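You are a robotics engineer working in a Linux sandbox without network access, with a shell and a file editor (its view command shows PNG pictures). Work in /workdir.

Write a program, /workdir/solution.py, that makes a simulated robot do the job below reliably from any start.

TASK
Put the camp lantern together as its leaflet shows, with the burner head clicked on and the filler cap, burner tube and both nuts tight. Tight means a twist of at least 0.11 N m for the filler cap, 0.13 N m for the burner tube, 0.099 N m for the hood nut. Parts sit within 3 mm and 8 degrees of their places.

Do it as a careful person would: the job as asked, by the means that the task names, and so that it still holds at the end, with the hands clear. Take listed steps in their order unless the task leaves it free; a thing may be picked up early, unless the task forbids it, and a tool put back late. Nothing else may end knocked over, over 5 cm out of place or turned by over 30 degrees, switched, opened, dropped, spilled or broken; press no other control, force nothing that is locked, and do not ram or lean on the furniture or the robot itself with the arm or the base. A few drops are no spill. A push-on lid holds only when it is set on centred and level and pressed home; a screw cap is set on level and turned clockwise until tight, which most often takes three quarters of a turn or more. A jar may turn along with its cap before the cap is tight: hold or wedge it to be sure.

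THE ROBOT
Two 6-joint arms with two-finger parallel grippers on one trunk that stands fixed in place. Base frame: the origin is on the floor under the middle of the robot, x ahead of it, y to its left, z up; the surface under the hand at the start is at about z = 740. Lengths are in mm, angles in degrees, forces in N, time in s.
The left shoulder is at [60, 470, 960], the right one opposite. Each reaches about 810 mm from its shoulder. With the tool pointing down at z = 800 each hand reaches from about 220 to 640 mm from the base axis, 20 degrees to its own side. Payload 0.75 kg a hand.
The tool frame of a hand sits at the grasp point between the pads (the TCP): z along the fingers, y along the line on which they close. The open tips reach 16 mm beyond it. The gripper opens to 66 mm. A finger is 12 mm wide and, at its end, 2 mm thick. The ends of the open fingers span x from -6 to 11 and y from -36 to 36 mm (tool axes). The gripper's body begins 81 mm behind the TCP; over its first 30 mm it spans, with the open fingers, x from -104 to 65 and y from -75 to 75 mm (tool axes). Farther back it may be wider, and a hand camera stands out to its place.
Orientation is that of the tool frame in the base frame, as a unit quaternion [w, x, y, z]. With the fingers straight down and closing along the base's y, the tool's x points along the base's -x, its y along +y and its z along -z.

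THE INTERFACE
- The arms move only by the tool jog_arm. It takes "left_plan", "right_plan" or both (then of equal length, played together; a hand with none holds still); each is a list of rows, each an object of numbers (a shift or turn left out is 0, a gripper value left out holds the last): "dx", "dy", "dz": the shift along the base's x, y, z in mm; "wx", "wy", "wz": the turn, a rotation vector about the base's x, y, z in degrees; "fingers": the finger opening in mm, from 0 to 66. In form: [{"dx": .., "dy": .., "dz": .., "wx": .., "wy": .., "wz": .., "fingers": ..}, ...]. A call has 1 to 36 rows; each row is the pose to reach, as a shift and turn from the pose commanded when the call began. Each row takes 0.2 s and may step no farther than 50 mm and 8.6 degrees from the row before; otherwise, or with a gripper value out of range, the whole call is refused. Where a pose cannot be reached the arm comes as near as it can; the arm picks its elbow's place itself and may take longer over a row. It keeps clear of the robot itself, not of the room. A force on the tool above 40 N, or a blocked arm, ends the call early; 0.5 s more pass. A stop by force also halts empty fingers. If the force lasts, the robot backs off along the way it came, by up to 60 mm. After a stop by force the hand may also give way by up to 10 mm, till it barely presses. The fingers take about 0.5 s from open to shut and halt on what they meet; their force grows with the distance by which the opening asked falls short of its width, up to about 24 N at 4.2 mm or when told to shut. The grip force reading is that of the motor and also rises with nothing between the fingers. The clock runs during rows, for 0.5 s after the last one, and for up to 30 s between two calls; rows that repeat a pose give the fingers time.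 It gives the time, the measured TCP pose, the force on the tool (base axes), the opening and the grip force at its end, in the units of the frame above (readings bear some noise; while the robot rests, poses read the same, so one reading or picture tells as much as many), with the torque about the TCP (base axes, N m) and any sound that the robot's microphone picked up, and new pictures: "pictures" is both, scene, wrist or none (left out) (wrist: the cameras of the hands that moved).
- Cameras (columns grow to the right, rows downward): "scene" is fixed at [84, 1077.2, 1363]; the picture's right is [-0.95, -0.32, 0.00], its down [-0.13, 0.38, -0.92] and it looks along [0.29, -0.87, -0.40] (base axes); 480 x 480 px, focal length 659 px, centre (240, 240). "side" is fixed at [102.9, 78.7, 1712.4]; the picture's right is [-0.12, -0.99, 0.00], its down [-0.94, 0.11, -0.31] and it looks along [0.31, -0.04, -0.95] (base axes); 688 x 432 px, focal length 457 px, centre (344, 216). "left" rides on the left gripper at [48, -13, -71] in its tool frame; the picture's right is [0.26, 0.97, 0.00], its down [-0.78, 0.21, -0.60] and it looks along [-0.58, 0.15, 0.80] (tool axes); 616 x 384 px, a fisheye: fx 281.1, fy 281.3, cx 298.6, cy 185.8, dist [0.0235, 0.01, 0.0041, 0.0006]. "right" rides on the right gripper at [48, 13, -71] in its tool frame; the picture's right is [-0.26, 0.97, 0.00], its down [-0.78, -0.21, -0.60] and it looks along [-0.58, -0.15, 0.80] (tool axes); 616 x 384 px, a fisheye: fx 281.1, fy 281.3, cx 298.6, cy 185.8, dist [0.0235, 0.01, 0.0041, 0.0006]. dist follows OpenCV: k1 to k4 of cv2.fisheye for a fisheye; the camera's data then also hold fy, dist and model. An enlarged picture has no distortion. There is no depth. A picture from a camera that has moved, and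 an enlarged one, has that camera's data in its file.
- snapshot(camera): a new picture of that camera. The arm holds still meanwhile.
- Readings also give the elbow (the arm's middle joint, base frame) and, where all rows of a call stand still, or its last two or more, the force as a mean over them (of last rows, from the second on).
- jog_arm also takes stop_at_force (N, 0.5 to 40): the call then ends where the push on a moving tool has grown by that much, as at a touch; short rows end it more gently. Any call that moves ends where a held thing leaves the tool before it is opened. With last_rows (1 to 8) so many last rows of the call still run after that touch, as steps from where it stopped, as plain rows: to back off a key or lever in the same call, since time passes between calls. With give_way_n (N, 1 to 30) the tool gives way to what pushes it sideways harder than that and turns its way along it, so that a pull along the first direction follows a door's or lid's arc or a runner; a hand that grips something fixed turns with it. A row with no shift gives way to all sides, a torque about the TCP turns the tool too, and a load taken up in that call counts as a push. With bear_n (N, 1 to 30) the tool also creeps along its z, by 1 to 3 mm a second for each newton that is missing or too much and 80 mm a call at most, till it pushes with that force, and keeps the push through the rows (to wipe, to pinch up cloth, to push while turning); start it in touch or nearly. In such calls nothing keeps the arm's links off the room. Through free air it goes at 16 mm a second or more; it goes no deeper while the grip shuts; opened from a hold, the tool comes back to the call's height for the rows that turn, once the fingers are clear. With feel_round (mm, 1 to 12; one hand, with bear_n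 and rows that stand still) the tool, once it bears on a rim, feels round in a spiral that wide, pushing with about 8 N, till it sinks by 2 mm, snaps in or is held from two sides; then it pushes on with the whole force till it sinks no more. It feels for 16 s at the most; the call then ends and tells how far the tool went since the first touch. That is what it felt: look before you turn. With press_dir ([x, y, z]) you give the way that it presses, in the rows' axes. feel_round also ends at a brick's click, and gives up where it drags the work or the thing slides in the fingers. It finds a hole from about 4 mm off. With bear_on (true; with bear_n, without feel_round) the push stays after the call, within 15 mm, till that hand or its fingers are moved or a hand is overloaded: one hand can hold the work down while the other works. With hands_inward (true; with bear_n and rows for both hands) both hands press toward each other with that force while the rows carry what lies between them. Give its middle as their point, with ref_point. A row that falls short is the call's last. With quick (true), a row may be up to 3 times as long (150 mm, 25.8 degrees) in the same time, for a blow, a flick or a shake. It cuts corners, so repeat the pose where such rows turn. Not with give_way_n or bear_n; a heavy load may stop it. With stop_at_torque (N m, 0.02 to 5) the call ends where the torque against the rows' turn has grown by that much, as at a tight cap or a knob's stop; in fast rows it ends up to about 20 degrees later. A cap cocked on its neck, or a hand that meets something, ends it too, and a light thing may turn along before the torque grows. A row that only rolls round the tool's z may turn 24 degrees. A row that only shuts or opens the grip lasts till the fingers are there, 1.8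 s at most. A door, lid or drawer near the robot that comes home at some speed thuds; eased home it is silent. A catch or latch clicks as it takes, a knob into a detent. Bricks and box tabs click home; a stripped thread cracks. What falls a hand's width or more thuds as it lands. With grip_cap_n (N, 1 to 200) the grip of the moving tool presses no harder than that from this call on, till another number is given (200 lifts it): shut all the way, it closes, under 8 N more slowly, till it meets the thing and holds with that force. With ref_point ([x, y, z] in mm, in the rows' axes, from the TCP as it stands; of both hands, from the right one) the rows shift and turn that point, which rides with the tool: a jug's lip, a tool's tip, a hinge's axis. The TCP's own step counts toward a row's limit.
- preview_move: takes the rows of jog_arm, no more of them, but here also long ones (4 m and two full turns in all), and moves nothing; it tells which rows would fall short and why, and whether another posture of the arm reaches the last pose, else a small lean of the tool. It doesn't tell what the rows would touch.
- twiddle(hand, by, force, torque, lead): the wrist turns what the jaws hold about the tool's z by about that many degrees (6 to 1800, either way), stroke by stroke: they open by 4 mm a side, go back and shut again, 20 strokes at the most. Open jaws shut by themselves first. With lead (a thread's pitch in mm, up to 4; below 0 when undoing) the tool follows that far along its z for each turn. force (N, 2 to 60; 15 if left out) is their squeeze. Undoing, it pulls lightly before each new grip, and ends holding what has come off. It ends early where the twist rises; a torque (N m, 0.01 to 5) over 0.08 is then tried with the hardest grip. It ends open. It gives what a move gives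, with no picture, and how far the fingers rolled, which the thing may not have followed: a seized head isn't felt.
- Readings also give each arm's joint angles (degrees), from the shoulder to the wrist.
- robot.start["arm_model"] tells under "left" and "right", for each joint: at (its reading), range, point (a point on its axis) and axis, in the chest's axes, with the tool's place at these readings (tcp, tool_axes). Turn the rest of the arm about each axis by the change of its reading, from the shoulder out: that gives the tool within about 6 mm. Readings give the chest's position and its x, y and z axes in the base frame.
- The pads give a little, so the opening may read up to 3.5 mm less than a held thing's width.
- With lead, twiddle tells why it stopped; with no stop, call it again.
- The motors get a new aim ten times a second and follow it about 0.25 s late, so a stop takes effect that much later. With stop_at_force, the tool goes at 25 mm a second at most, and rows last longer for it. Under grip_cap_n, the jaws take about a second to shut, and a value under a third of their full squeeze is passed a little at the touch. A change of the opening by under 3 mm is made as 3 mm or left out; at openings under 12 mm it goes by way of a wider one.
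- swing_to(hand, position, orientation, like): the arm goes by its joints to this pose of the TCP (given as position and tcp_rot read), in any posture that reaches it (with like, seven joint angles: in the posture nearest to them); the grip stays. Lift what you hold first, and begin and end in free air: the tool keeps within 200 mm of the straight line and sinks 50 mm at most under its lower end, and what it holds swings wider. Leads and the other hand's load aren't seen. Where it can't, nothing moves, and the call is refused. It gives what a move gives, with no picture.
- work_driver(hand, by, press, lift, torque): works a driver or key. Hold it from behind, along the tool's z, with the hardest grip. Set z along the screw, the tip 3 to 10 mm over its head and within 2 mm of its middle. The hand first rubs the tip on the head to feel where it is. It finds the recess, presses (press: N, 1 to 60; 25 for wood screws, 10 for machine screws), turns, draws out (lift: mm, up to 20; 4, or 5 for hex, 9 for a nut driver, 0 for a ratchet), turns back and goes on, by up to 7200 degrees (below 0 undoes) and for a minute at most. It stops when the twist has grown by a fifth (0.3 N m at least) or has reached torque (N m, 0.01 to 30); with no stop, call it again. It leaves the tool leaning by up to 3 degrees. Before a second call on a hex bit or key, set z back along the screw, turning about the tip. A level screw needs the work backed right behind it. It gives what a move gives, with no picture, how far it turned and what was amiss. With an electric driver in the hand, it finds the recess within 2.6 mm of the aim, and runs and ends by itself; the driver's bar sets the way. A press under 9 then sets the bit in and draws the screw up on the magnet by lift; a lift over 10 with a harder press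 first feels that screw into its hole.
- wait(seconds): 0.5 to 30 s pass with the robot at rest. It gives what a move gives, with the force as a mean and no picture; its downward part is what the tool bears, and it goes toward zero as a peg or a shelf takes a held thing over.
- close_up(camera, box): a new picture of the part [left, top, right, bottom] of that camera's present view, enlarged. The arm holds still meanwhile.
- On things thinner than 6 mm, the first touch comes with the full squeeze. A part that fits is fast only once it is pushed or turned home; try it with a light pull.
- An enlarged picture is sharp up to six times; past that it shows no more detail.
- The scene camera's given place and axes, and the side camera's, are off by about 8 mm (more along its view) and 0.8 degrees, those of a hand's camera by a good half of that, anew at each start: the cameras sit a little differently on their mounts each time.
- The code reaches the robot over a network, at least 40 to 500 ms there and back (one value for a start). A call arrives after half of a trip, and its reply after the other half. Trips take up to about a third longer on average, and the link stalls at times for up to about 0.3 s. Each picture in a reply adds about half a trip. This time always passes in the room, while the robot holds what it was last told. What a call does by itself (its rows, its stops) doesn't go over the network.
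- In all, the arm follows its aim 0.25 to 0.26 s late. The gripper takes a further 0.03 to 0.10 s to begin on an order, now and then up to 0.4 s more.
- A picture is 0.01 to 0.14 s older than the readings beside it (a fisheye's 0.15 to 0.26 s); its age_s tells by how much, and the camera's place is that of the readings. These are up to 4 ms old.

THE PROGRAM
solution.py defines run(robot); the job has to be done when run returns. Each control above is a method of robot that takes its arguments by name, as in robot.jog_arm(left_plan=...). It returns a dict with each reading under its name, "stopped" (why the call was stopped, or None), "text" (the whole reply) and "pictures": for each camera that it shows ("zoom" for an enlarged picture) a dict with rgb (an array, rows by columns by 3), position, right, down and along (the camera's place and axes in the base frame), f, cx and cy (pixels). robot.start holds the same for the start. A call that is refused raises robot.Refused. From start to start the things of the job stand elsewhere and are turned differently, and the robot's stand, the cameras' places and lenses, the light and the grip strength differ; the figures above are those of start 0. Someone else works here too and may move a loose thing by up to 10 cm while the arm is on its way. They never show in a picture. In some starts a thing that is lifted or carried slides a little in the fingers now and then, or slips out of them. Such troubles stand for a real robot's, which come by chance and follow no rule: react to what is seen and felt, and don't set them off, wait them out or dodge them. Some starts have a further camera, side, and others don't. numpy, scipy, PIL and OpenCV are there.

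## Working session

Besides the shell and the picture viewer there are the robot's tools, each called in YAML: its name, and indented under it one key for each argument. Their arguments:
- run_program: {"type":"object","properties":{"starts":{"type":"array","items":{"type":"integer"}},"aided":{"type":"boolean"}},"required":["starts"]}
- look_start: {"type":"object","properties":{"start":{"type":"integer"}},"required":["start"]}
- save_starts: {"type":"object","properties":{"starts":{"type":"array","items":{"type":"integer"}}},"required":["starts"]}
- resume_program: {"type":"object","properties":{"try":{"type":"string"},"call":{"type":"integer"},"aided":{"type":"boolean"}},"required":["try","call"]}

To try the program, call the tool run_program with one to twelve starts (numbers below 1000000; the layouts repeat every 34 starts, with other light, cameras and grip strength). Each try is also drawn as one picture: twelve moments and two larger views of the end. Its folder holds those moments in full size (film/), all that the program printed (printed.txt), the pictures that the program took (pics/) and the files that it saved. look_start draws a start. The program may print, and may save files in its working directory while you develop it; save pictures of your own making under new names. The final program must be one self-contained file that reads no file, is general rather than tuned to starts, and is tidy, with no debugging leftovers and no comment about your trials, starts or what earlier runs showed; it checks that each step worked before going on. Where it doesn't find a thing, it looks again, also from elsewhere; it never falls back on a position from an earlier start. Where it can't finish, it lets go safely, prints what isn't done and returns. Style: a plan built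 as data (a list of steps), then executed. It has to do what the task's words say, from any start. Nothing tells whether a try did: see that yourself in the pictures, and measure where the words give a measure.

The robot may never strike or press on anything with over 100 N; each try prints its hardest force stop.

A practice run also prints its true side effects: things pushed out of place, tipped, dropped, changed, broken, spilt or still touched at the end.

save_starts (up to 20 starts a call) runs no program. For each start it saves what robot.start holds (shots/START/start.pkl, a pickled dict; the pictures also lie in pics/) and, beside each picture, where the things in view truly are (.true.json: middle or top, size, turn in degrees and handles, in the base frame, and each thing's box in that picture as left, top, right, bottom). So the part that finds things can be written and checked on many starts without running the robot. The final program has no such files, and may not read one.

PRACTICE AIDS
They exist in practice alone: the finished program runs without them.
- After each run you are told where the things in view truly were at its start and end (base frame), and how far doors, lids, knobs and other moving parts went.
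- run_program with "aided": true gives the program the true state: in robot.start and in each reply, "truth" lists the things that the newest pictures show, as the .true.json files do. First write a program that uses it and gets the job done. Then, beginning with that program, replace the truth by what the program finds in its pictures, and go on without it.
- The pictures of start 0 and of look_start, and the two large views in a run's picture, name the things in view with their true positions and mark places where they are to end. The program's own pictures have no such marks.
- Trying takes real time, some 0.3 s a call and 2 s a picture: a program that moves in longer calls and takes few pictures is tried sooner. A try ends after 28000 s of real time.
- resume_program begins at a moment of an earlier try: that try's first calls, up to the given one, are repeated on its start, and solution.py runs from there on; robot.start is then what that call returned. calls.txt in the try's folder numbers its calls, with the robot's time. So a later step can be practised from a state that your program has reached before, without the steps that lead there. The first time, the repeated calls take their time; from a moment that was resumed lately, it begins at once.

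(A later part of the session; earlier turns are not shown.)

run_program:
  starts: [184,0,24,101,103,108,112,189]
  aided: true

```text
start 184: the program ran to its end; ended at 287 s after 197 calls; force stops 0; side effects: none; picture: runs/048_start184/film.png
truly, at the start (base frame, mm): pump plunger middle [400.0, 255.0, 770.0], turned -100.0 degrees; slotted collar middle [601.0, 236.0, 754.0], turned -72.0 degrees; lantern frame middle [388.0, -80.0, 782.0], turned -105.0 degrees; hard mantle middle [641.0, 58.0, 754.0], turned -118.0 degrees; glass globe middle [506.0, -261.0, 774.0], turned -96.0 degrees; lantern hood middle [597.0, -151.0, 748.0], turned -102.0 degrees; filler cap middle [389.0, 198.0, 774.0], turned -100.0 degrees; burner tube middle [379.0, 141.0, 781.0], turned -100.0 degrees; burner head middle [454.0, 128.0, 774.0], turned -100.0 degrees; hood nut middle [474.0, 242.0, 777.0], turned -100.0 degrees; hood nut middle [464.0, 185.0, 777.0], turned -100.0 degrees; drilled parts block middle [427.0, 192.0, 757.0], turned -100.0 degrees; lantern tank middle [523.0, 0.0, 789.0], turned -90.0 degrees
truly, at the end (base frame, mm): pump plunger middle [400.0, 255.0, 770.0], turned -100.0 degrees; slotted collar middle [305.0, 45.0, 806.0], turned -111.0 degrees; lantern frame middle [305.0, 44.0, 862.0], turned -109.0 degrees; hard mantle middle [641.0, 58.0, 754.0], turned -118.0 degrees; glass globe middle [506.0, -261.0, 774.0], turned -96.0 degrees; lantern hood middle [597.0, -151.0, 748.0], turned -102.0 degrees; filler cap middle [389.0, 198.0, 774.0], turned -100.0 degrees; burner tube middle [379.0, 141.0, 781.0], turned -100.0 degrees; burner head middle [454.0, 128.0, 774.0], turned -100.0 degrees; hood nut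 middle [474.0, 242.0, 777.0], turned -100.0 degrees; hood nut middle [464.0, 185.0, 777.0], turned -100.0 degrees; friction plate middle [460.0, -438.0, 754.0], turned -76.0 degrees; long plate rest middle [460.0, -510.0, 746.0], turned -90.0 degrees; drilled parts block middle [427.0, 192.0, 757.0], turned -100.0 degrees; friction plate middle [460.0, -582.0, 754.0], turned -90.0 degrees; lantern tank middle [299.0, 46.0, 789.0], turned -109.0 degrees

start 0: the program ran to its end; ended at 333 s after 179 calls; force stops 0; side effects: none; picture: runs/048_start0/film.png
truly, at the start (base frame, mm): pump plunger middle [328.0, 154.0, 770.0], turned -85.0 degrees; slotted collar middle [589.0, 296.0, 754.0], turned -55.0 degrees; lantern frame middle [396.0, -55.0, 782.0], turned -89.0 degrees; hard mantle middle [624.0, 165.0, 754.0], turned -100.0 degrees; glass globe middle [542.0, -259.0, 774.0], turned -75.0 degrees; lantern hood middle [575.0, -118.0, 748.0], turned -76.0 degrees; filler cap middle [333.0, 96.0, 774.0], turned -85.0 degrees; burner tube middle [338.0, 38.0, 781.0], turned -85.0 degrees; burner head middle [414.0, 44.0, 774.0], turned -85.0 degrees; hood nut middle [404.0, 160.0, 777.0], turned -85.0 degrees; hood nut middle [409.0, 102.0, 777.0], turned -85.0 degrees; drilled parts block middle [371.0, 99.0, 757.0], turned -85.0 degrees; lantern tank middle [523.0, 50.0, 789.0], turned -90.0 degrees
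truly, at the end (base frame, mm): pump plunger middle [328.0, 154.0, 770.0], turned -85.0 degrees; slotted collar middle [473.0, 255.0, 806.0], turned -64.0 degrees; lantern frame middle [473.0, 256.0, 862.0], turned 70.0 degrees; hard mantle middle [624.0, 165.0, 754.0], turned -100.0 degrees; glass globe middle [542.0, -259.0, 774.0], turned -75.0 degrees; lantern hood middle [575.0, -118.0, 748.0], turned -76.0 degrees; filler cap middle [333.0, 96.0, 774.0], turned -85.0 degrees; burner tube middle [338.0, 38.0, 781.0], turned -85.0 degrees; burner head middle [414.0, 44.0, 774.0], turned -85.0 degrees; hood nut middle [404.0, 160.0, 777.0], turned -85.0 degrees; hood nut middle [409.0, 102.0, 777.0], turned -85.0 degrees; friction plate middle [460.0, -388.0, 754.0], turned -76.0 degrees; lantern tank middle [467.0, 258.0, 789.0], turned -109.0 degrees; long plate rest middle [460.0, -460.0, 746.0], turned -90.0 degrees; friction plate middle [460.0, -532.0, 754.0], turned -90.0 degrees; drilled parts block middle [371.0, 99.0, 757.0], turned -85.0 degrees

start 24: the program ran to its end; ended at 1653 s after 557 calls; force stops 0; side effects: none; picture: runs/048_start24/film.png
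truly, at the start (base frame, mm): pump plunger middle [300.0, 184.0, 770.0], turned -85.0 degrees; slotted collar middle [503.0, 320.0, 754.0], turned -74.0 degrees; lantern frame middle [418.0, -111.0, 782.0], turned -103.0 degrees; hard mantle middle [525.0, 194.0, 754.0], turned -102.0 degrees; glass globe middle [530.0, -259.0, 774.0], turned -103.0 degrees; lantern hood middle [555.0, -116.0, 748.0], turned -84.0 degrees; filler cap middle [305.0, 126.0, 774.0], turned -85.0 degrees; burner tube middle [310.0, 68.0, 781.0], turned -85.0 degrees; burner head middle [386.0, 75.0, 774.0], turned -85.0 degrees; hood nut middle [375.0, 191.0, 777.0], turned -85.0 degrees; hood nut middle [381.0, 133.0, 777.0], turned -85.0 degrees; drilled parts block middle [343.0, 129.0, 757.0], turned -85.0 degrees; lantern tank middle [523.0, 50.0, 789.0], turned -90.0 degrees; friction plate middle [460.0, -388.0, 754.0], turned -76.0 degrees
truly, at the end (base frame, mm): pump plunger middle [300.0, 184.0, 770.0], turned -85.0 degrees; slotted collar middle [500.0, 196.0, 806.0], turned -95.0 degrees; lantern frame middle [474.0, -240.0, 760.0], turned -106.0 degrees; hard mantle middle [586.0, 146.0, 754.0], turned -106.0 degrees; glass globe middle [571.0, -275.0, 774.0], turned -95.0 degrees; lantern hood middle [555.0, -116.0, 748.0], turned -84.0 degrees; filler cap middle [305.0, 126.0, 774.0], turned -85.0 degrees; burner tube middle [310.0, 68.0, 781.0], turned -85.0 degrees; burner head middle [386.0, 75.0, 774.0], turned -85.0 degrees; hood nut middle [375.0, 191.0, 777.0], turned -85.0 degrees; hood nut middle [381.0, 133.0, 777.0], turned -85.0 degrees; friction plate middle [460.0, -388.0, 754.0], turned -76.0 degrees; long plate rest middle [460.0, -460.0, 746.0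], turned -90.0 degrees; friction plate middle [460.0, -532.0, 754.0], turned -90.0 degrees; drilled parts block middle [343.0, 129.0, 757.0], turned -85.0 degrees; lantern tank middle [494.0, 198.0, 789.0], turned -110.0 degrees
slide the tank within reach: the mantle is not where it was
frame: injected drop
frame: the frame is not where it was
frame: the frame is not where it was
frame: the frame is not where it was
frame: cannot find the frame
frame: the frame is not where it was

start 101: the program ran to its end; ended at 452 s after 240 calls; force stops 0; side effects: none; picture: runs/048_start101/film.png
truly, at the start (base frame, mm): pump plunger middle [461.0, 238.0, 770.0], turned -80.0 degrees; slotted collar middle [669.0, 189.0, 754.0], turned -118.0 degrees; lantern frame middle [391.0, -11.0, 782.0], turned -77.0 degrees; hard mantle middle [697.0, 116.0, 754.0], turned -76.0 degrees; glass globe middle [529.0, -281.0, 774.0], turned -70.0 degrees; lantern hood middle [640.0, -225.0, 748.0], turned -100.0 degrees; filler cap middle [471.0, 181.0, 774.0], turned -80.0 degrees; burner tube middle [481.0, 123.0, 781.0], turned -80.0 degrees; burner head middle [556.0, 137.0, 774.0], turned -80.0 degrees; hood nut middle [536.0, 251.0, 777.0], turned -80.0 degrees; hood nut middle [546.0, 194.0, 777.0], turned -80.0 degrees; lantern tank middle [573.0, 0.0, 789.0], turned -90.0 degrees; drilled parts block middle [508.0, 187.0, 757.0], turned -80.0 degrees
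truly, at the end (base frame, mm): pump plunger middle [461.0, 238.0, 770.0], turned -80.0 degrees; slotted collar middle [274.0, 51.0, 806.0], turned 92.0 degrees; lantern frame middle [275.0, 51.0, 862.0], turned -111.0 degrees; hard mantle middle [697.0, 116.0, 754.0], turned -76.0 degrees; glass globe middle [529.0, -281.0, 774.0], turned -70.0 degrees; lantern hood middle [640.0, -225.0, 748.0], turned -100.0 degrees; filler cap middle [471.0, 181.0, 774.0], turned -80.0 degrees; burner tube middle [481.0, 123.0, 781.0], turned -80.0 degrees; burner head middle [556.0, 137.0, 774.0], turned -80.0 degrees; hood nut middle [536.0, 251.0, 777.0], turned -80.0 degrees; hood nut middle [546.0, 194.0, 777.0], turned -80.0 degrees; friction plate middle [510.0, -438.0, 754.0], turned -76.0 degrees; long plate rest middle [510.0, -510.0, 746.0], turned -90.0 degrees; drilled parts block middle [508.0, 187.0, 757.0], turned -80.0 degrees; friction plate middle [510.0, -582.0, 754.0], turned -90.0 degrees; lantern tank middle [269.0, 53.0, 789.0], turned -111.0 degrees

start 103: the program ran to its end; ended at 462 s after 234 calls; force stops 0; side effects: lantern frame is still touched; picture: runs/048_start103/film.png
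truly, at the start (base frame, mm): pump plunger middle [414.0, 252.0, 770.0], turned -123.0 degrees; slotted collar middle [618.0, 252.0, 754.0], turned -97.0 degrees; lantern frame middle [461.0, -133.0, 782.0], turned -63.0 degrees; hard mantle middle [558.0, 97.0, 754.0], turned -71.0 degrees; glass globe middle [596.0, -284.0, 774.0], turned -98.0 degrees; lantern hood middle [589.0, -169.0, 748.0], turned -103.0 degrees; filler cap middle [383.0, 203.0, 774.0], turned -123.0 degrees; burner tube middle [352.0, 154.0, 781.0], turned -123.0 degrees; burner head middle [416.0, 113.0, 774.0], turned -123.0 degrees; hood nut middle [478.0, 211.0, 777.0], turned -123.0 degrees; hood nut middle [447.0, 162.0, 777.0], turned -123.0 degrees; drilled parts block middle [415.0, 183.0, 757.0], turned -123.0 degrees; lantern tank middle [523.0, 0.0, 789.0], turned -90.0 degrees; friction plate middle [460.0, -438.0, 754.0], turned -76.0 degrees
truly, at the end (base frame, mm): pump plunger middle [414.0, 252.0, 770.0], turned -123.0 degrees; slotted collar middle [307.0, 39.0, 806.0], turned -127.0 degrees; lantern frame middle [269.0, -386.0, 1047.0], turned -148.0 degrees; hard mantle middle [558.0, 97.0, 754.0], turned -71.0 degrees; glass globe middle [596.0, -284.0, 774.0], turned -98.0 degrees; lantern hood middle [589.0, -169.0, 748.0], turned -103.0 degrees; filler cap middle [383.0, 203.0, 774.0], turned -123.0 degrees; burner tube middle [352.0, 154.0, 781.0], turned -123.0 degrees; burner head middle [416.0, 113.0, 774.0], turned -123.0 degrees; hood nut middle [478.0, 211.0, 777.0], turned -123.0 degrees; hood nut middle [447.0, 162.0, 777.0], turned -123.0 degrees; friction plate middle [460.0, -438.0, 754.0], turned -76.0 degrees; drilled parts block middle [415.0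, 183.0, 757.0], turned -123.0 degrees; long plate rest middle [460.0, -510.0, 746.0], turned -90.0 degrees; friction plate middle [460.0, -582.0, 754.0], turned -90.0 degrees; lantern tank middle [300.0, 42.0, 789.0], turned -110.0 degrees
frame: injected drop
frame: cannot see the frame in the fingers
frame: cannot see the frame in the fingers
frame: cannot see the frame in the fingers
frame: cannot see the frame in the fingers
frame: cannot see the frame in the fingers

start 108: the program ran to its end; ended at 388 s after 241 calls; force stops 0; side effects: none; picture: runs/048_start108/film.png
truly, at the start (base frame, mm): pump plunger middle [312.0, 221.0, 770.0], turned -95.0 degrees; slotted collar middle [587.0, 315.0, 754.0], turned -120.0 degrees; lantern frame middle [443.0, -105.0, 782.0], turned -88.0 degrees; hard mantle middle [579.0, 192.0, 754.0], turned -129.0 degrees; glass globe middle [451.0, -211.0, 774.0], turned -91.0 degrees; lantern hood middle [593.0, -134.0, 748.0], turned -65.0 degrees; filler cap middle [307.0, 163.0, 774.0], turned -95.0 degrees; burner tube middle [303.0, 106.0, 781.0], turned -95.0 degrees; burner head middle [378.0, 99.0, 774.0], turned -95.0 degrees; hood nut middle [388.0, 215.0, 777.0], turned -95.0 degrees; hood nut middle [383.0, 157.0, 777.0], turned -95.0 degrees; drilled parts block middle [345.0, 160.0, 757.0], turned -95.0 degrees; lantern tank middle [523.0, 50.0, 789.0], turned -90.0 degrees
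truly, at the end (base frame, mm): pump plunger middle [312.0, 221.0, 770.0], turned -95.0 degrees; slotted collar middle [294.0, 1.0, 806.0], turned -158.0 degrees; lantern frame middle [363.0, -291.0, 781.0], turned 159.0 degrees; hard mantle middle [579.0, 192.0, 754.0], turned -129.0 degrees; glass globe middle [451.0, -211.0, 774.0], turned -91.0 degrees; lantern hood middle [593.0, -134.0, 748.0], turned -65.0 degrees; filler cap middle [307.0, 163.0, 774.0], turned -95.0 degrees; burner tube middle [303.0, 106.0, 781.0], turned -95.0 degrees; burner head middle [378.0, 99.0, 774.0], turned -95.0 degrees; hood nut middle [388.0, 215.0, 777.0], turned -95.0 degrees; hood nut middle [383.0, 157.0, 777.0], turned -95.0 degrees; friction plate middle [460.0, -388.0, 754.0], turned -76.0 degrees; long plate rest middle [460.0, -460.0, 746.0], turned -90.0 degrees; friction plate middle [460.0, -532.0, 754.0], turned -90.0 degrees; drilled parts block middle [345.0, 160.0, 757.0], turned -95.0 degrees; friction plate middle [605.0, -388.0, 754.0], turned -62.0 degrees
put on the collar: stopped in row 7 (left hand): the held thing left the tool; the commanded pose is now the measured one
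frame: injected drop
frame: out of reach
frame: out of reach
frame: out of reach
frame: out of reach
frame: out of reach

start 112: the program ran to its end; ended at 3453 s after 1196 calls; force stops 0; side effects: none; picture: runs/048_start112/film.png
truly, at the start (base frame, mm): pump plunger middle [411.0, 269.0, 770.0], turned -58.0 degrees; slotted collar middle [707.0, 288.0, 754.0], turned -82.0 degrees; lantern frame middle [503.0, -103.0, 782.0], turned -112.0 degrees; hard mantle middle [678.0, 219.0, 754.0], turned -101.0 degrees; glass globe middle [508.0, -213.0, 774.0], turned -101.0 degrees; lantern hood middle [653.0, -164.0, 748.0], turned -80.0 degrees; filler cap middle [442.0, 220.0, 774.0], turned -58.0 degrees; burner tube middle [473.0, 171.0, 781.0], turned -58.0 degrees; burner head middle [538.0, 211.0, 774.0], turned -58.0 degrees; hood nut middle [476.0, 310.0, 777.0], turned -58.0 degrees; hood nut middle [507.0, 261.0, 777.0], turned -58.0 degrees; drilled parts block middle [474.0, 240.0, 757.0], turned -58.0 degrees; lantern tank middle [573.0, 50.0, 789.0], turned -90.0 degrees; friction plate middle [510.0, -388.0, 754.0], turned -76.0 degrees
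truly, at the end (base frame, mm): pump plunger middle [411.0, 269.0, 770.0], turned -58.0 degrees; slotted collar middle [787.0, 267.0, 754.0], turned -80.0 degrees; lantern frame middle [302.0, 48.0, 842.0], turned -110.0 degrees; hard mantle middle [678.0, 219.0, 754.0], turned -101.0 degrees; glass globe middle [508.0, -213.0, 774.0], turned -101.0 degrees; lantern hood middle [653.0, -164.0, 748.0], turned -80.0 degrees; filler cap middle [442.0, 220.0, 774.0], turned -58.0 degrees; burner tube middle [473.0, 171.0, 781.0], turned -58.0 degrees; burner head middle [538.0, 211.0, 774.0], turned -58.0 degrees; hood nut middle [476.0, 310.0, 777.0], turned -58.0 degrees; hood nut middle [507.0, 261.0, 777.0], turned -58.0 degrees; friction plate middle [510.0, -388.0, 754.0], turned -76.0 degrees; drilled parts block middle [474.0, 240.0, 757.0], turned -58.0 degrees; long plate rest middle [510.0, -460.0, 746.0], turned -90.0 degrees; friction plate middle [510.0, -532.0, 754.0], turned -90.0 degrees; lantern tank middle [295.0, 48.0, 789.0], turned -110.0 degrees
put on the collar: the collar is not where it was
put on the collar: no hand can take the collar to its seat
put on the collar: cannot find the collar
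put on the collar: no hand can take the collar to its seat
put on the collar: cannot find the collar
put on the collar: no hand can take the collar to its seat
frame: the frame does not sit in its place
frame: the frame is not where it was
frame: cannot find the frame
frame: cannot find the frame
frame: cannot find the frame
frame: the frame is not where it was

start 189: the program ran to its end; ended at 1338 s after 489 calls; force stops 0; side effects: none; picture: runs/048_start189/film.png
truly, at the start (base frame, mm): pump plunger middle [372.0, 196.0, 770.0], turned -89.0 degrees; slotted collar middle [588.0, 244.0, 754.0], turned -84.0 degrees; lantern frame middle [411.0, -118.0, 782.0], turned -62.0 degrees; hard mantle middle [640.0, 172.0, 754.0], turned -56.0 degrees; glass globe middle [556.0, -136.0, 774.0], turned -111.0 degrees; lantern hood middle [665.0, -200.0, 748.0], turned -101.0 degrees; filler cap middle [373.0, 138.0, 774.0], turned -89.0 degrees; burner tube middle [375.0, 80.0, 781.0], turned -89.0 degrees; burner head middle [451.0, 81.0, 774.0], turned -89.0 degrees; hood nut middle [448.0, 197.0, 777.0], turned -89.0 degrees; hood nut middle [449.0, 139.0, 777.0], turned -89.0 degrees; drilled parts block middle [411.0, 138.0, 757.0], turned -89.0 degrees; lantern tank middle [573.0, 0.0, 789.0], turned -90.0 degrees
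truly, at the end (base frame, mm): pump plunger middle [372.0, 197.0, 770.0], turned -89.0 degrees; slotted collar middle [282.0, -1.0, 806.0], turned -126.0 degrees; lantern frame middle [378.0, 14.0, 796.0], turned -141.0 degrees; hard mantle middle [640.0, 172.0, 754.0], turned -56.0 degrees; glass globe middle [556.0, -136.0, 774.0], turned -111.0 degrees; lantern hood middle [665.0, -200.0, 748.0], turned -101.0 degrees; filler cap middle [373.0, 139.0, 774.0], turned -89.0 degrees; burner tube middle [374.0, 81.0, 781.0], turned -89.0 degrees; burner head middle [450.0, 82.0, 774.0], turned -89.0 degrees; hood nut middle [448.0, 198.0, 777.0], turned -89.0 degrees; hood nut middle [449.0, 140.0, 777.0], turned -89.0 degrees; friction plate middle [510.0, -438.0, 754.0], turned -76.0 degrees; long plate rest middle [510.0, -510.0, 746.0], turned -90.0 degrees; drilled parts block middle [411.0, 140.0, 757.0], turned -89.0 degrees; friction plate middle [510.0, -582.0, 754.0], turned -90.0 degrees
frame: injected drop
frame: the frame is not where it was
frame: the frame is not where it was
frame: the frame is not where it was
frame: the frame is not where it was
frame: the frame is not where it was
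```

```bash
cd /workdir && for s in 184 0 24 101 103 108 112 189; do echo "=== $s"; ls runs/048_start$s | tr '\n' ' '; echo; grep -E "DROP|TIP UP|TRUTH|TROUBLE|HIDDEN|Traceback|Error" runs/048_start$s/out.txt | cut -c1-220 | head -30; done
```

```text
=== 184
calls.txt ck_collar.pkl ck_find.pkl ck_frame.pkl ck_slide.pkl film film.png out.txt pics printed.txt replies.txt solution.py v0013_tank.jpg v0015_block.jpg v0017_hood.jpg v0019_hood.jpg v0021_frame.jpg v0023_collar.jpg v0025_mantle.jpg v0027_globe.jpg v0029_globe.jpg v0031_globe.jpg v0033_globe.jpg v0046_tank.jpg v0048_tank.jpg v0050_tank.jpg v0052_hood.jpg v0054_globe.jpg v0061_tank.jpg v0065_tank.jpg v0068_tank.jpg v0077_tank.jpg v0081_tank.jpg v0084_tank.jpg v0096_tank.jpg v0100_collar.jpg v0103_collar.jpg v0110_held_collar.jpg v0113_tank.jpg v0115_held_collar.jpg v0118_tank.jpg v0133_held_collar.jpg v0137_tank.jpg v0139_seat_collar.jpg v0144_frame.jpg v0147_frame.jpg v0154_held_frame.jpg v0157_tank.jpg v0159_held_frame.jpg v0162_tank.jpg v0172_held_frame.jpg v0175_tank.jpg v0190_held_frame.jpg v0194_tank.jpg v0196_seat_frame.jpg views.pkl 
=== 0
calls.txt ck_collar.pkl ck_find.pkl ck_frame.pkl ck_slide.pkl film film.png out.txt pics printed.txt replies.txt solution.py v0013_tank.jpg v0015_block.jpg v0017_hood.jpg v0019_frame.jpg v0021_collar.jpg v0023_mantle.jpg v0025_globe.jpg v0027_globe.jpg v0029_globe.jpg v0042_hood.jpg v0044_globe.jpg v0049_tank.jpg v0052_tank.jpg v0063_tank.jpg v0067_tank.jpg v0070_tank.jpg v0080_tank.jpg v0084_collar.jpg v0087_collar.jpg v0094_held_collar.jpg v0097_tank.jpg v0099_held_collar.jpg v0102_tank.jpg v0115_held_collar.jpg v0119_tank.jpg v0121_seat_collar.jpg v0125_frame.jpg v0128_frame.jpg v0135_held_frame.jpg v0139_tank.jpg v0141_held_frame.jpg v0144_tank.jpg v0155_held_frame.jpg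 v0158_tank.jpg v0172_held_frame.jpg v0176_tank.jpg v0178_seat_frame.jpg views.pkl 
[135 249s] NO DROP
[136 260s] HIDDEN
=== 24
calls.txt ck_collar.pkl ck_find.pkl ck_frame.pkl ck_slide.pkl film film.png out.txt pics printed.txt replies.txt solution.py v0013_tank.jpg v0015_block.jpg v0017_hood.jpg v0019_frame.jpg v0021_collar.jpg v0023_collar.jpg v0025_mantle.jpg v0027_globe.jpg v0029_globe.jpg v0042_hood.jpg v0044_collar.jpg v0046_collar.jpg v0048_collar.jpg v0050_collar.jpg v0052_globe.jpg v0059_collar.jpg v0063_mantle.jpg v0066_mantle.jpg v0068_mantle.jpg v0068_trouble.jpg v0078_mantle.jpg v0080_mantle.jpg v0084_tank.jpg v0087_tank.jpg v0100_tank.jpg v0104_tank.jpg v0107_tank.jpg v0119_tank.jpg v0123_collar.jpg v0126_collar.jpg v0133_held_collar.jpg v0136_tank.jpg v0138_held_collar.jpg v0141_tank.jpg v0156_held_collar.jpg v0160_tank.jpg v0162_seat_collar.jpg v0166_frame.jpg v0169_frame.jpg v0176_held_frame.jpg v0182_trouble.jpg v0193_frame.jpg v0195_frame.jpg v0200_frame.jpg v0208_frame.jpg v0210_frame.jpg v0211_trouble.jpg v0222_frame.jpg v0229_frame.jpg v0231_frame.jpg v0238_frame.jpg v0240_frame.jpg v0242_frame.jpg v0244_frame.jpg v0251_frame.jpg v0253_frame.jpg v0260_frame.jpg v0262_frame.jpg v0264_frame.jpg v0271_frame.jpg v0273_frame.jpg v0275_frame.jpg v0287_frame.jpg v0289_frame.jpg v0296_frame.jpg v0298_frame.jpg v0305_frame.jpg v0307_frame.jpg v0311_frame.jpg v0319_frame.jpg v0321_frame.jpg v0322_trouble.jpg v0333_frame.jpg v0335_frame.jpg v0337_frame.jpg v0339_frame.jpg v0346_frame.jpg v0348_frame.jpg v0350_frame.jpg v0354_frame.jpg v0362_frame.jpg v0364_frame.jpg v0365_trouble.jpg v0376_frame.jpg v0378_frame.jpg v0380_frame.jpg v0387_frame.jpg v0389_frame.jpg v0391_frame.jpg v0403_frame.jpg v0405_frame.jpg v0412_frame.jpg v0414_frame.jpg v0416_frame.jpg v0418_frame.jpg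 v0425_frame.jpg v0427_frame.jpg v0429_frame.jpg v0431_frame.jpg v0433_frame.jpg v0440_frame.jpg v0442_frame.jpg v0444_frame.jpg v0446_frame.jpg v0453_frame.jpg v0455_frame.jpg v0457_frame.jpg v0459_frame.jpg v0466_frame.jpg v0473_frame.jpg v0475_frame.jpg v0477_frame.jpg v0479_frame.jpg v0481_frame.jpg v0488_frame.jpg v0495_frame.jpg v0497_frame.jpg v0499_frame.jpg v0501_frame.jpg v0508_frame.jpg v0510_frame.jpg v0512_frame.jpg v0514_frame.jpg v0521_frame.jpg v0523_frame.jpg v0523_trouble.jpg v0539_frame.jpg v0541_frame.jpg v0545_frame.jpg v0553_frame.jpg v0555_frame.jpg views.pkl 
[68 91s] TROUBLE Lost('the mantle is not where it was') | see_again < reach_for < take < _take2 < move < put_aside < slide_tank < carry_out
[181 264s] DROP [ 386.33 -126.1   834.2 ]
[182 264s] TRUTH [(' frame', [443.0, -112.0, 760.0], -172.0)]
[182 264s] TROUBLE Trouble('injected drop') | lay < carry_out
[195 296s] TIP UP from [ 439.82 -113.52  760.74] 97.63669461251773
[211 336s] TRUTH [(' frame', [447.0, -189.0, 760.0], -150.0)]
[211 336s] TROUBLE Lost('the frame is not where it was') | see_again < tip_up < _tip2 < recover < _recover < carry_out
[307 717s] TIP UP from [ 449.86 -190.56  760.74] 120.96416620644216
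[322 752s] TRUTH [(' frame', [430.0, -235.0, 760.0], -102.0)]
[322 752s] TROUBLE Lost('the frame is not where it was') | see_again < tip_up < _tip2 < recover < _recover < carry_out
[350 868s] TIP UP from [ 432.44 -237.54  760.74] 167.87143589593106
[365 906s] TRUTH [(' frame', [445.0, -233.0, 760.0], -106.0)]
[365 906s] TROUBLE Lost('the frame is not where it was') | see_again < tip_up < _tip2 < recover < _recover < carry_out
[523 1572s] TROUBLE Trouble('cannot find the frame') | find < recover < _recover < carry_out
[541 1615s] TIP UP from [ 447.16 -235.72  760.74] 163.95196562695642
[556 1647s] TRUTH [(' frame', [474.0, -240.0, 760.0], -106.0)]
=== 101
calls.txt ck_collar.pkl ck_find.pkl ck_frame.pkl ck_slide.pkl film film.png out.txt pics printed.txt replies.txt solution.py v0013_tank.jpg v0015_tank.jpg v0017_block.jpg v0019_hood.jpg v0021_hood.jpg v0023_hood.jpg v0025_frame.jpg v0027_frame.jpg v0029_collar.jpg v0031_mantle.jpg v0033_globe.jpg v0035_globe.jpg v0037_globe.jpg v0039_globe.jpg v0052_tank.jpg v0054_tank.jpg v0056_hood.jpg v0058_globe.jpg v0065_tank.jpg v0070_tank.jpg v0073_tank.jpg v0083_tank.jpg v0087_tank.jpg v0090_tank.jpg v0099_tank.jpg v0103_tank.jpg v0106_tank.jpg v0115_tank.jpg v0120_tank.jpg v0123_tank.jpg v0135_tank.jpg v0139_collar.jpg v0142_collar.jpg v0152_held_collar.jpg v0156_tank.jpg v0158_held_collar.jpg v0161_tank.jpg v0176_held_collar.jpg v0180_tank.jpg v0182_seat_collar.jpg v0187_frame.jpg v0190_frame.jpg v0198_held_frame.jpg v0202_tank.jpg v0204_held_frame.jpg v0207_tank.jpg v0219_held_frame.jpg v0222_tank.jpg v0233_held_frame.jpg v0237_tank.jpg v0239_seat_frame.jpg views.pkl 
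[198 376s] NO DROP
[199 383s] HIDDEN
=== 103
calls.txt ck_collar.pkl ck_find.pkl ck_frame.pkl ck_slide.pkl film film.png out.txt pics printed.txt replies.txt solution.py v0013_tank.jpg v0015_block.jpg v0017_hood.jpg v0019_hood.jpg v0021_hood.jpg v0023_frame.jpg v0025_frame.jpg v0027_frame.jpg v0029_frame.jpg v0031_collar.jpg v0033_mantle.jpg v0035_globe.jpg v0037_globe.jpg v0039_globe.jpg v0052_tank.jpg v0054_tank.jpg v0056_tank.jpg v0058_hood.jpg v0060_frame.jpg v0062_globe.jpg v0069_tank.jpg v0076_tank.jpg v0081_tank.jpg v0084_tank.jpg v0095_tank.jpg v0100_tank.jpg v0103_tank.jpg v0114_tank.jpg v0119_collar.jpg v0122_collar.jpg v0134_held_collar.jpg v0137_tank.jpg v0139_held_collar.jpg v0142_tank.jpg v0157_held_collar.jpg v0161_tank.jpg v0163_seat_collar.jpg v0168_frame.jpg v0171_frame.jpg v0181_held_frame.jpg v0187_trouble.jpg v0195_tank.jpg v0197_held_frame.jpg v0197_trouble.jpg v0204_tank.jpg v0206_held_frame.jpg v0206_trouble.jpg v0213_tank.jpg v0215_held_frame.jpg v0215_trouble.jpg v0222_tank.jpg v0224_held_frame.jpg v0224_trouble.jpg v0231_tank.jpg v0233_held_frame.jpg views.pkl 
[186 366s] DROP [ 399.16 -213.07  848.95]
[187 366s] TRUTH [(' frame', [422.0, -300.0, 873.0], 12.0)]
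[187 366s] TROUBLE Trouble('injected drop') | lay < carry_out
[192 381s] HIDDEN
[197 388s] TROUBLE Trouble('cannot see the frame in the fingers') | see_load < set_on < carry_out
[201 398s] HIDDEN
[206 404s] TROUBLE Trouble('cannot see the frame in the fingers') | see_load < set_on < carry_out
[210 414s] HIDDEN
[215 421s] TROUBLE Trouble('cannot see the frame in the fingers') | see_load < set_on < carry_out
[219 430s] HIDDEN
[224 437s] TROUBLE Trouble('cannot see the frame in the fingers') | see_load < set_on < carry_out
[228 447s] HIDDEN
=== 108
calls.txt ck_collar.pkl ck_find.pkl ck_frame.pkl ck_slide.pkl film film.png out.txt pics printed.txt replies.txt solution.py v0013_tank.jpg v0015_block.jpg v0017_hood.jpg v0019_hood.jpg v0021_frame.jpg v0023_frame.jpg v0025_frame.jpg v0027_frame.jpg v0029_collar.jpg v0031_mantle.jpg v0033_globe.jpg v0035_globe.jpg v0037_globe.jpg v0050_hood.jpg v0052_frame.jpg v0054_globe.jpg v0058_frame.jpg v0061_frame.jpg v0070_held_frame.jpg v0073_held_frame.jpg v0089_frame.jpg v0094_tank.jpg v0097_tank.jpg v0109_tank.jpg v0113_tank.jpg v0116_tank.jpg v0125_tank.jpg v0129_collar.jpg v0132_collar.jpg v0144_held_collar.jpg v0145_trouble.jpg v0155_collar.jpg v0159_collar.jpg v0162_collar.jpg v0172_held_collar.jpg v0175_tank.jpg v0177_held_collar.jpg v0180_tank.jpg v0192_held_collar.jpg v0196_tank.jpg v0198_seat_collar.jpg v0203_frame.jpg v0206_frame.jpg v0213_held_frame.jpg v0219_trouble.jpg v0223_trouble.jpg v0227_trouble.jpg v0231_trouble.jpg v0235_trouble.jpg views.pkl 
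[145 226s] TROUBLE Trouble('stopped in row 7 (left hand): the held thing left the tool; the commanded pose is now the measured one') | send < follow < fly < travel < set_on < carry_out
[218 355s] DROP [ 323.66 -339.54  841.12]
[219 355s] TRUTH [(' frame', [363.0, -291.0, 781.0], 159.0)]
[219 355s] TROUBLE Trouble('injected drop') | lay < carry_out
[223 360s] TROUBLE Trouble('out of reach') | send < follow < lift < get_free < recover < _recover < carry_out
[227 364s] TROUBLE Trouble('out of reach') | send < follow < lift < get_free < recover < _recover < carry_out
[231 368s] TROUBLE Trouble('out of reach') | send < follow < lift < get_free < recover < _recover < carry_out
[235 372s] TROUBLE Trouble('out of reach') | send < follow < lift < get_free < recover < _recover < carry_out
=== 112
calls.txt ck_collar.pkl ck_find.pkl ck_frame.pkl ck_slide.pkl film film.png out.txt pics printed.txt replies.txt solution.py v0013_tank.jpg v0015_block.jpg v0017_block.jpg v0019_block.jpg v0021_hood.jpg v0023_hood.jpg v0025_frame.jpg v0027_frame.jpg v0029_frame.jpg v0031_frame.jpg v0033_collar.jpg v0035_collar.jpg v0037_collar.jpg v0039_collar.jpg v0041_mantle.jpg v0043_globe.jpg v0045_globe.jpg v0047_globe.jpg v0049_globe.jpg v0062_block.jpg v0064_block.jpg v0066_block.jpg v0068_hood.jpg v0070_frame.jpg v0072_collar.jpg v0074_collar.jpg v0076_collar.jpg v0078_collar.jpg v0080_globe.jpg v0087_block.jpg v0089_collar.jpg v0093_tank.jpg v0096_tank.jpg v0106_tank.jpg v0110_tank.jpg v0113_tank.jpg v0122_tank.jpg v0126_tank.jpg v0129_tank.jpg v0138_tank.jpg v0142_collar.jpg v0145_collar.jpg v0147_collar.jpg v0147_trouble.jpg v0157_collar.jpg v0159_collar.jpg v0161_collar.jpg v0163_collar.jpg v0170_collar.jpg v0177_collar.jpg v0179_collar.jpg v0179_trouble.jpg v0189_collar.jpg v0191_collar.jpg v0193_collar.jpg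 v0195_collar.jpg v0197_collar.jpg v0204_collar.jpg v0206_collar.jpg v0208_collar.jpg v0210_collar.jpg v0217_collar.jpg v0219_collar.jpg v0221_collar.jpg v0223_collar.jpg v0230_collar.jpg v0232_collar.jpg v0234_collar.jpg v0236_collar.jpg v0243_collar.jpg v0245_collar.jpg v0247_collar.jpg v0249_collar.jpg v0251_collar.jpg v0258_collar.jpg v0260_collar.jpg v0262_collar.jpg v0264_collar.jpg v0271_collar.jpg v0273_collar.jpg v0280_collar.jpg v0282_collar.jpg v0284_collar.jpg v0286_collar.jpg v0293_collar.jpg v0295_collar.jpg v0297_collar.jpg v0299_collar.jpg v0306_collar.jpg v0308_collar.jpg v0310_collar.jpg v0312_collar.jpg v0319_collar.jpg v0321_collar.jpg v0323_collar.jpg v0325_collar.jpg v0327_collar.jpg v0334_collar.jpg v0336_collar.jpg v0338_collar.jpg v0340_collar.jpg v0347_collar.jpg v0349_collar.jpg v0351_collar.jpg v0358_collar.jpg v0360_collar.jpg v0360_trouble.jpg v0371_collar.jpg v0373_collar.jpg v0375_collar.jpg v0377_collar.jpg v0384_collar.jpg v0386_collar.jpg v0388_collar.jpg v0390_collar.jpg v0397_collar.jpg v0397_trouble.jpg v0407_collar.jpg v0409_collar.jpg v0411_collar.jpg v0413_collar.jpg v0415_collar.jpg v0422_collar.jpg v0424_collar.jpg v0426_collar.jpg v0428_collar.jpg v0435_collar.jpg v0442_collar.jpg v0444_collar.jpg v0446_collar.jpg v0448_collar.jpg v0455_collar.jpg v0457_collar.jpg v0459_collar.jpg v0461_collar.jpg v0468_collar.jpg v0470_collar.jpg v0472_collar.jpg v0474_collar.jpg v0481_collar.jpg v0483_collar.jpg v0485_collar.jpg v0487_collar.jpg v0489_collar.jpg v0496_collar.jpg v0498_collar.jpg v0500_collar.jpg v0502_collar.jpg v0509_collar.jpg v0511_collar.jpg v0513_collar.jpg v0520_collar.jpg v0522_collar.jpg v0529_collar.jpg v0531_collar.jpg v0533_collar.jpg v0535_collar.jpg v0537_collar.jpg v0544_collar.jpg v0546_collar.jpg v0548_collar.jpg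 v0550_collar.jpg v0557_collar.jpg v0559_collar.jpg v0561_collar.jpg v0563_collar.jpg v0570_collar.jpg v0572_collar.jpg v0574_collar.jpg v0576_collar.jpg v0576_trouble.jpg v0587_collar.jpg v0594_collar.jpg v0596_collar.jpg v0598_collar.jpg v0600_collar.jpg v0607_collar.jpg v0609_collar.jpg v0611_collar.jpg v0613_collar.jpg v0620_collar.jpg v0622_collar.jpg v0624_collar.jpg v0626_collar.jpg v0633_collar.jpg v0638_frame.jpg v0641_frame.jpg v0648_held_frame.jpg v0652_tank.jpg v0654_held_frame.jpg v0657_tank.jpg v0665_held_frame.jpg v0668_tank.jpg v0680_held_frame.jpg v0684_tank.jpg v0686_seat_frame.jpg v0686_trouble.jpg v0694_frame.jpg v0696_frame.jpg v0696_trouble.jpg v0707_frame.jpg v0709_frame.jpg v0716_frame.jpg v0718_frame.jpg v0725_frame.jpg v0727_frame.jpg v0729_frame.jpg v0731_frame.jpg v0733_frame.jpg v0740_frame.jpg v0742_frame.jpg v0744_frame.jpg v0746_frame.jpg v0753_frame.jpg v0755_frame.jpg v0762_frame.jpg v0764_frame.jpg v0771_frame.jpg v0773_frame.jpg v0780_frame.jpg v0787_frame.jpg v0789_frame.jpg v0791_frame.jpg v0793_frame.jpg v0800_frame.jpg v0802_frame.jpg v0804_frame.jpg v0806_frame.jpg v0813_frame.jpg v0815_frame.jpg v0817_frame.jpg v0819_frame.jpg v0826_frame.jpg v0828_frame.jpg v0830_frame.jpg v0832_frame.jpg v0839_frame.jpg v0846_frame.jpg v0846_trouble.jpg v0857_frame.jpg v0859_frame.jpg v0861_frame.jpg v0863_frame.jpg v0865_frame.jpg v0872_frame.jpg v0874_frame.jpg v0876_frame.jpg v0878_frame.jpg v0885_frame.jpg v0887_frame.jpg v0894_frame.jpg v0896_frame.jpg v0903_frame.jpg v0905_frame.jpg v0912_frame.jpg v0919_frame.jpg v0921_frame.jpg v0923_frame.jpg v0925_frame.jpg v0932_frame.jpg v0934_frame.jpg v0936_frame.jpg v0938_frame.jpg v0945_frame.jpg v0947_frame.jpg v0949_frame.jpg v0951_frame.jpg v0958_frame.jpg v0960_frame.jpg v0962_frame.jpg v0964_frame.jpg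 v0971_frame.jpg v0978_frame.jpg v0985_frame.jpg v0987_frame.jpg v0994_frame.jpg v0996_frame.jpg v0996_trouble.jpg v1007_frame.jpg v1009_frame.jpg v1016_frame.jpg v1018_frame.jpg v1025_frame.jpg v1027_frame.jpg v1034_frame.jpg v1041_frame.jpg v1043_frame.jpg v1045_frame.jpg v1047_frame.jpg v1054_frame.jpg v1056_frame.jpg v1058_frame.jpg v1060_frame.jpg v1067_frame.jpg v1069_frame.jpg v1071_frame.jpg v1073_frame.jpg v1080_frame.jpg v1082_frame.jpg v1084_frame.jpg v1086_frame.jpg v1093_frame.jpg v1100_frame.jpg v1107_frame.jpg v1109_frame.jpg v1116_frame.jpg v1118_frame.jpg v1125_frame.jpg v1127_frame.jpg v1129_frame.jpg v1131_frame.jpg v1133_frame.jpg v1140_frame.jpg v1142_frame.jpg v1144_frame.jpg v1146_frame.jpg v1146_trouble.jpg v1156_frame.jpg v1158_frame.jpg v1165_frame.jpg v1172_frame.jpg v1174_frame.jpg v1176_frame.jpg v1178_frame.jpg v1185_frame.jpg v1187_frame.jpg v1192_frame.jpg v1194_frame.jpg views.pkl 
[147 207s] TROUBLE Lost('the collar is not where it was') | see_again < reach_for < take < _take2 < fetch < carry_out
[179 269s] TROUBLE Lost('no hand can take the collar to its seat') | bring_near < fetch < carry_out
[360 662s] TROUBLE Trouble('cannot find the collar') | find < recover < _recover < carry_out
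[397 736s] TROUBLE Lost('no hand can take the collar to its seat') | bring_near < fetch < carry_out
[576 1130s] TROUBLE Trouble('cannot find the collar') | find < recover < _recover < carry_out
[648 1283s] NO DROP
[649 1290s] HIDDEN
[686 1335s] TROUBLE Trouble('the frame does not sit in its place') | check < carry_out
[696 1348s] TROUBLE Lost('the frame is not where it was') | see_again < reach_for < take < _take2 < fetch < carry_out
[846 1986s] TROUBLE Trouble('cannot find the frame') | find < recover < _recover < carry_out
[996 2630s] TROUBLE Trouble('cannot find the frame') | find < recover < _recover < carry_out
[1146 3257s] TROUBLE Trouble('cannot find the frame') | find < recover < _recover < carry_out
[1187 3424s] TIP UP from [586.7  258.8  760.74] 53.15552687161112
[1195 3446s] TRUTH [(' frame', [302.0, 48.0, 842.0], -110.0)]
=== 189
calls.txt ck_collar.pkl ck_find.pkl ck_frame.pkl ck_slide.pkl film film.png out.txt pics printed.txt replies.txt solution.py v0013_tank.jpg v0015_tank.jpg v0017_block.jpg v0019_hood.jpg v0021_hood.jpg v0023_hood.jpg v0025_hood.jpg v0027_frame.jpg v0029_frame.jpg v0031_collar.jpg v0033_mantle.jpg v0035_globe.jpg v0037_globe.jpg v0039_globe.jpg v0041_globe.jpg v0054_tank.jpg v0056_tank.jpg v0058_tank.jpg v0060_hood.jpg v0062_globe.jpg v0069_tank.jpg v0076_tank.jpg v0080_frame.jpg v0083_frame.jpg v0090_held_frame.jpg v0093_held_frame.jpg v0107_frame.jpg v0112_tank.jpg v0115_tank.jpg v0125_tank.jpg v0130_tank.jpg v0133_tank.jpg v0143_tank.jpg v0148_tank.jpg v0151_tank.jpg v0160_tank.jpg v0164_collar.jpg v0167_collar.jpg v0174_held_collar.jpg v0177_tank.jpg v0179_held_collar.jpg v0182_tank.jpg v0198_held_collar.jpg v0202_tank.jpg v0204_seat_collar.jpg v0209_frame.jpg v0212_frame.jpg v0219_held_frame.jpg v0224_trouble.jpg v0235_frame.jpg v0242_frame.jpg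 v0244_frame.jpg v0248_frame.jpg v0256_frame.jpg v0258_frame.jpg v0259_trouble.jpg v0270_frame.jpg v0272_frame.jpg v0274_frame.jpg v0276_frame.jpg v0283_frame.jpg v0285_frame.jpg v0289_frame.jpg v0297_frame.jpg v0299_frame.jpg v0300_trouble.jpg v0311_frame.jpg v0313_frame.jpg v0318_frame.jpg v0326_frame.jpg v0328_frame.jpg v0329_trouble.jpg v0340_frame.jpg v0342_frame.jpg v0349_frame.jpg v0351_frame.jpg v0353_frame.jpg v0355_frame.jpg v0362_frame.jpg v0364_frame.jpg v0371_frame.jpg v0378_frame.jpg v0385_frame.jpg v0387_frame.jpg v0389_frame.jpg v0396_frame.jpg v0401_frame.jpg v0409_frame.jpg v0411_frame.jpg v0412_trouble.jpg v0423_frame.jpg v0425_frame.jpg v0432_frame.jpg v0434_frame.jpg v0441_frame.jpg v0443_frame.jpg v0450_frame.jpg v0452_frame.jpg v0454_frame.jpg v0461_frame.jpg v0463_frame.jpg v0465_frame.jpg v0467_frame.jpg v0474_frame.jpg v0476_frame.jpg v0478_frame.jpg v0480_frame.jpg v0485_frame.jpg v0487_frame.jpg views.pkl 
[223 399s] DROP [ 347.52 -232.31  844.96]
[224 399s] TRUTH [(' frame', [488.0, -227.0, 760.0], -162.0)]
[224 399s] TROUBLE Trouble('injected drop') | lay < carry_out
[244 451s] TIP UP from [ 479.56 -224.59  760.74] -70.12133929507876
[259 485s] TRUTH [(' frame', [462.0, -155.0, 760.0], -162.0)]
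[259 485s] TROUBLE Lost('the frame is not where it was') | see_again < tip_up < _tip2 < recover < _recover < carry_out
[285 587s] TIP UP from [ 451.73 -153.42  760.74] -70.83472250322743
[300 620s] TRUTH [(' frame', [441.0, -80.0, 760.0], -150.0)]
[300 620s] TROUBLE Lost('the frame is not where it was') | see_again < tip_up < _tip2 < recover < _recover < carry_out
[313 644s] TIP UP from [446.96 -79.11 760.74] -60.15760906315272
[329 683s] TRUTH [(' frame', [406.0, -12.0, 760.0], -138.0)]
[329 683s] TROUBLE Lost('the frame is not where it was') | see_again < tip_up < _tip2 < recover < _recover < carry_out
[396 964s] TIP UP from [414.   -10.69 760.74] -46.6980271822935
[412 1003s] TRUTH [(' frame', [378.0, 14.0, 796.0], -141.0)]
[412 1003s] TROUBLE Lost('the frame is not where it was') | see_again < tip_up < _tip2 < recover < _recover < carry_out
[480 1307s] TIP UP from [397.2   75.73 760.74] 60.42953784192553
[488 1332s] TRUTH [(' frame', [378.0, 14.0, 796.0], -141.0)]
```

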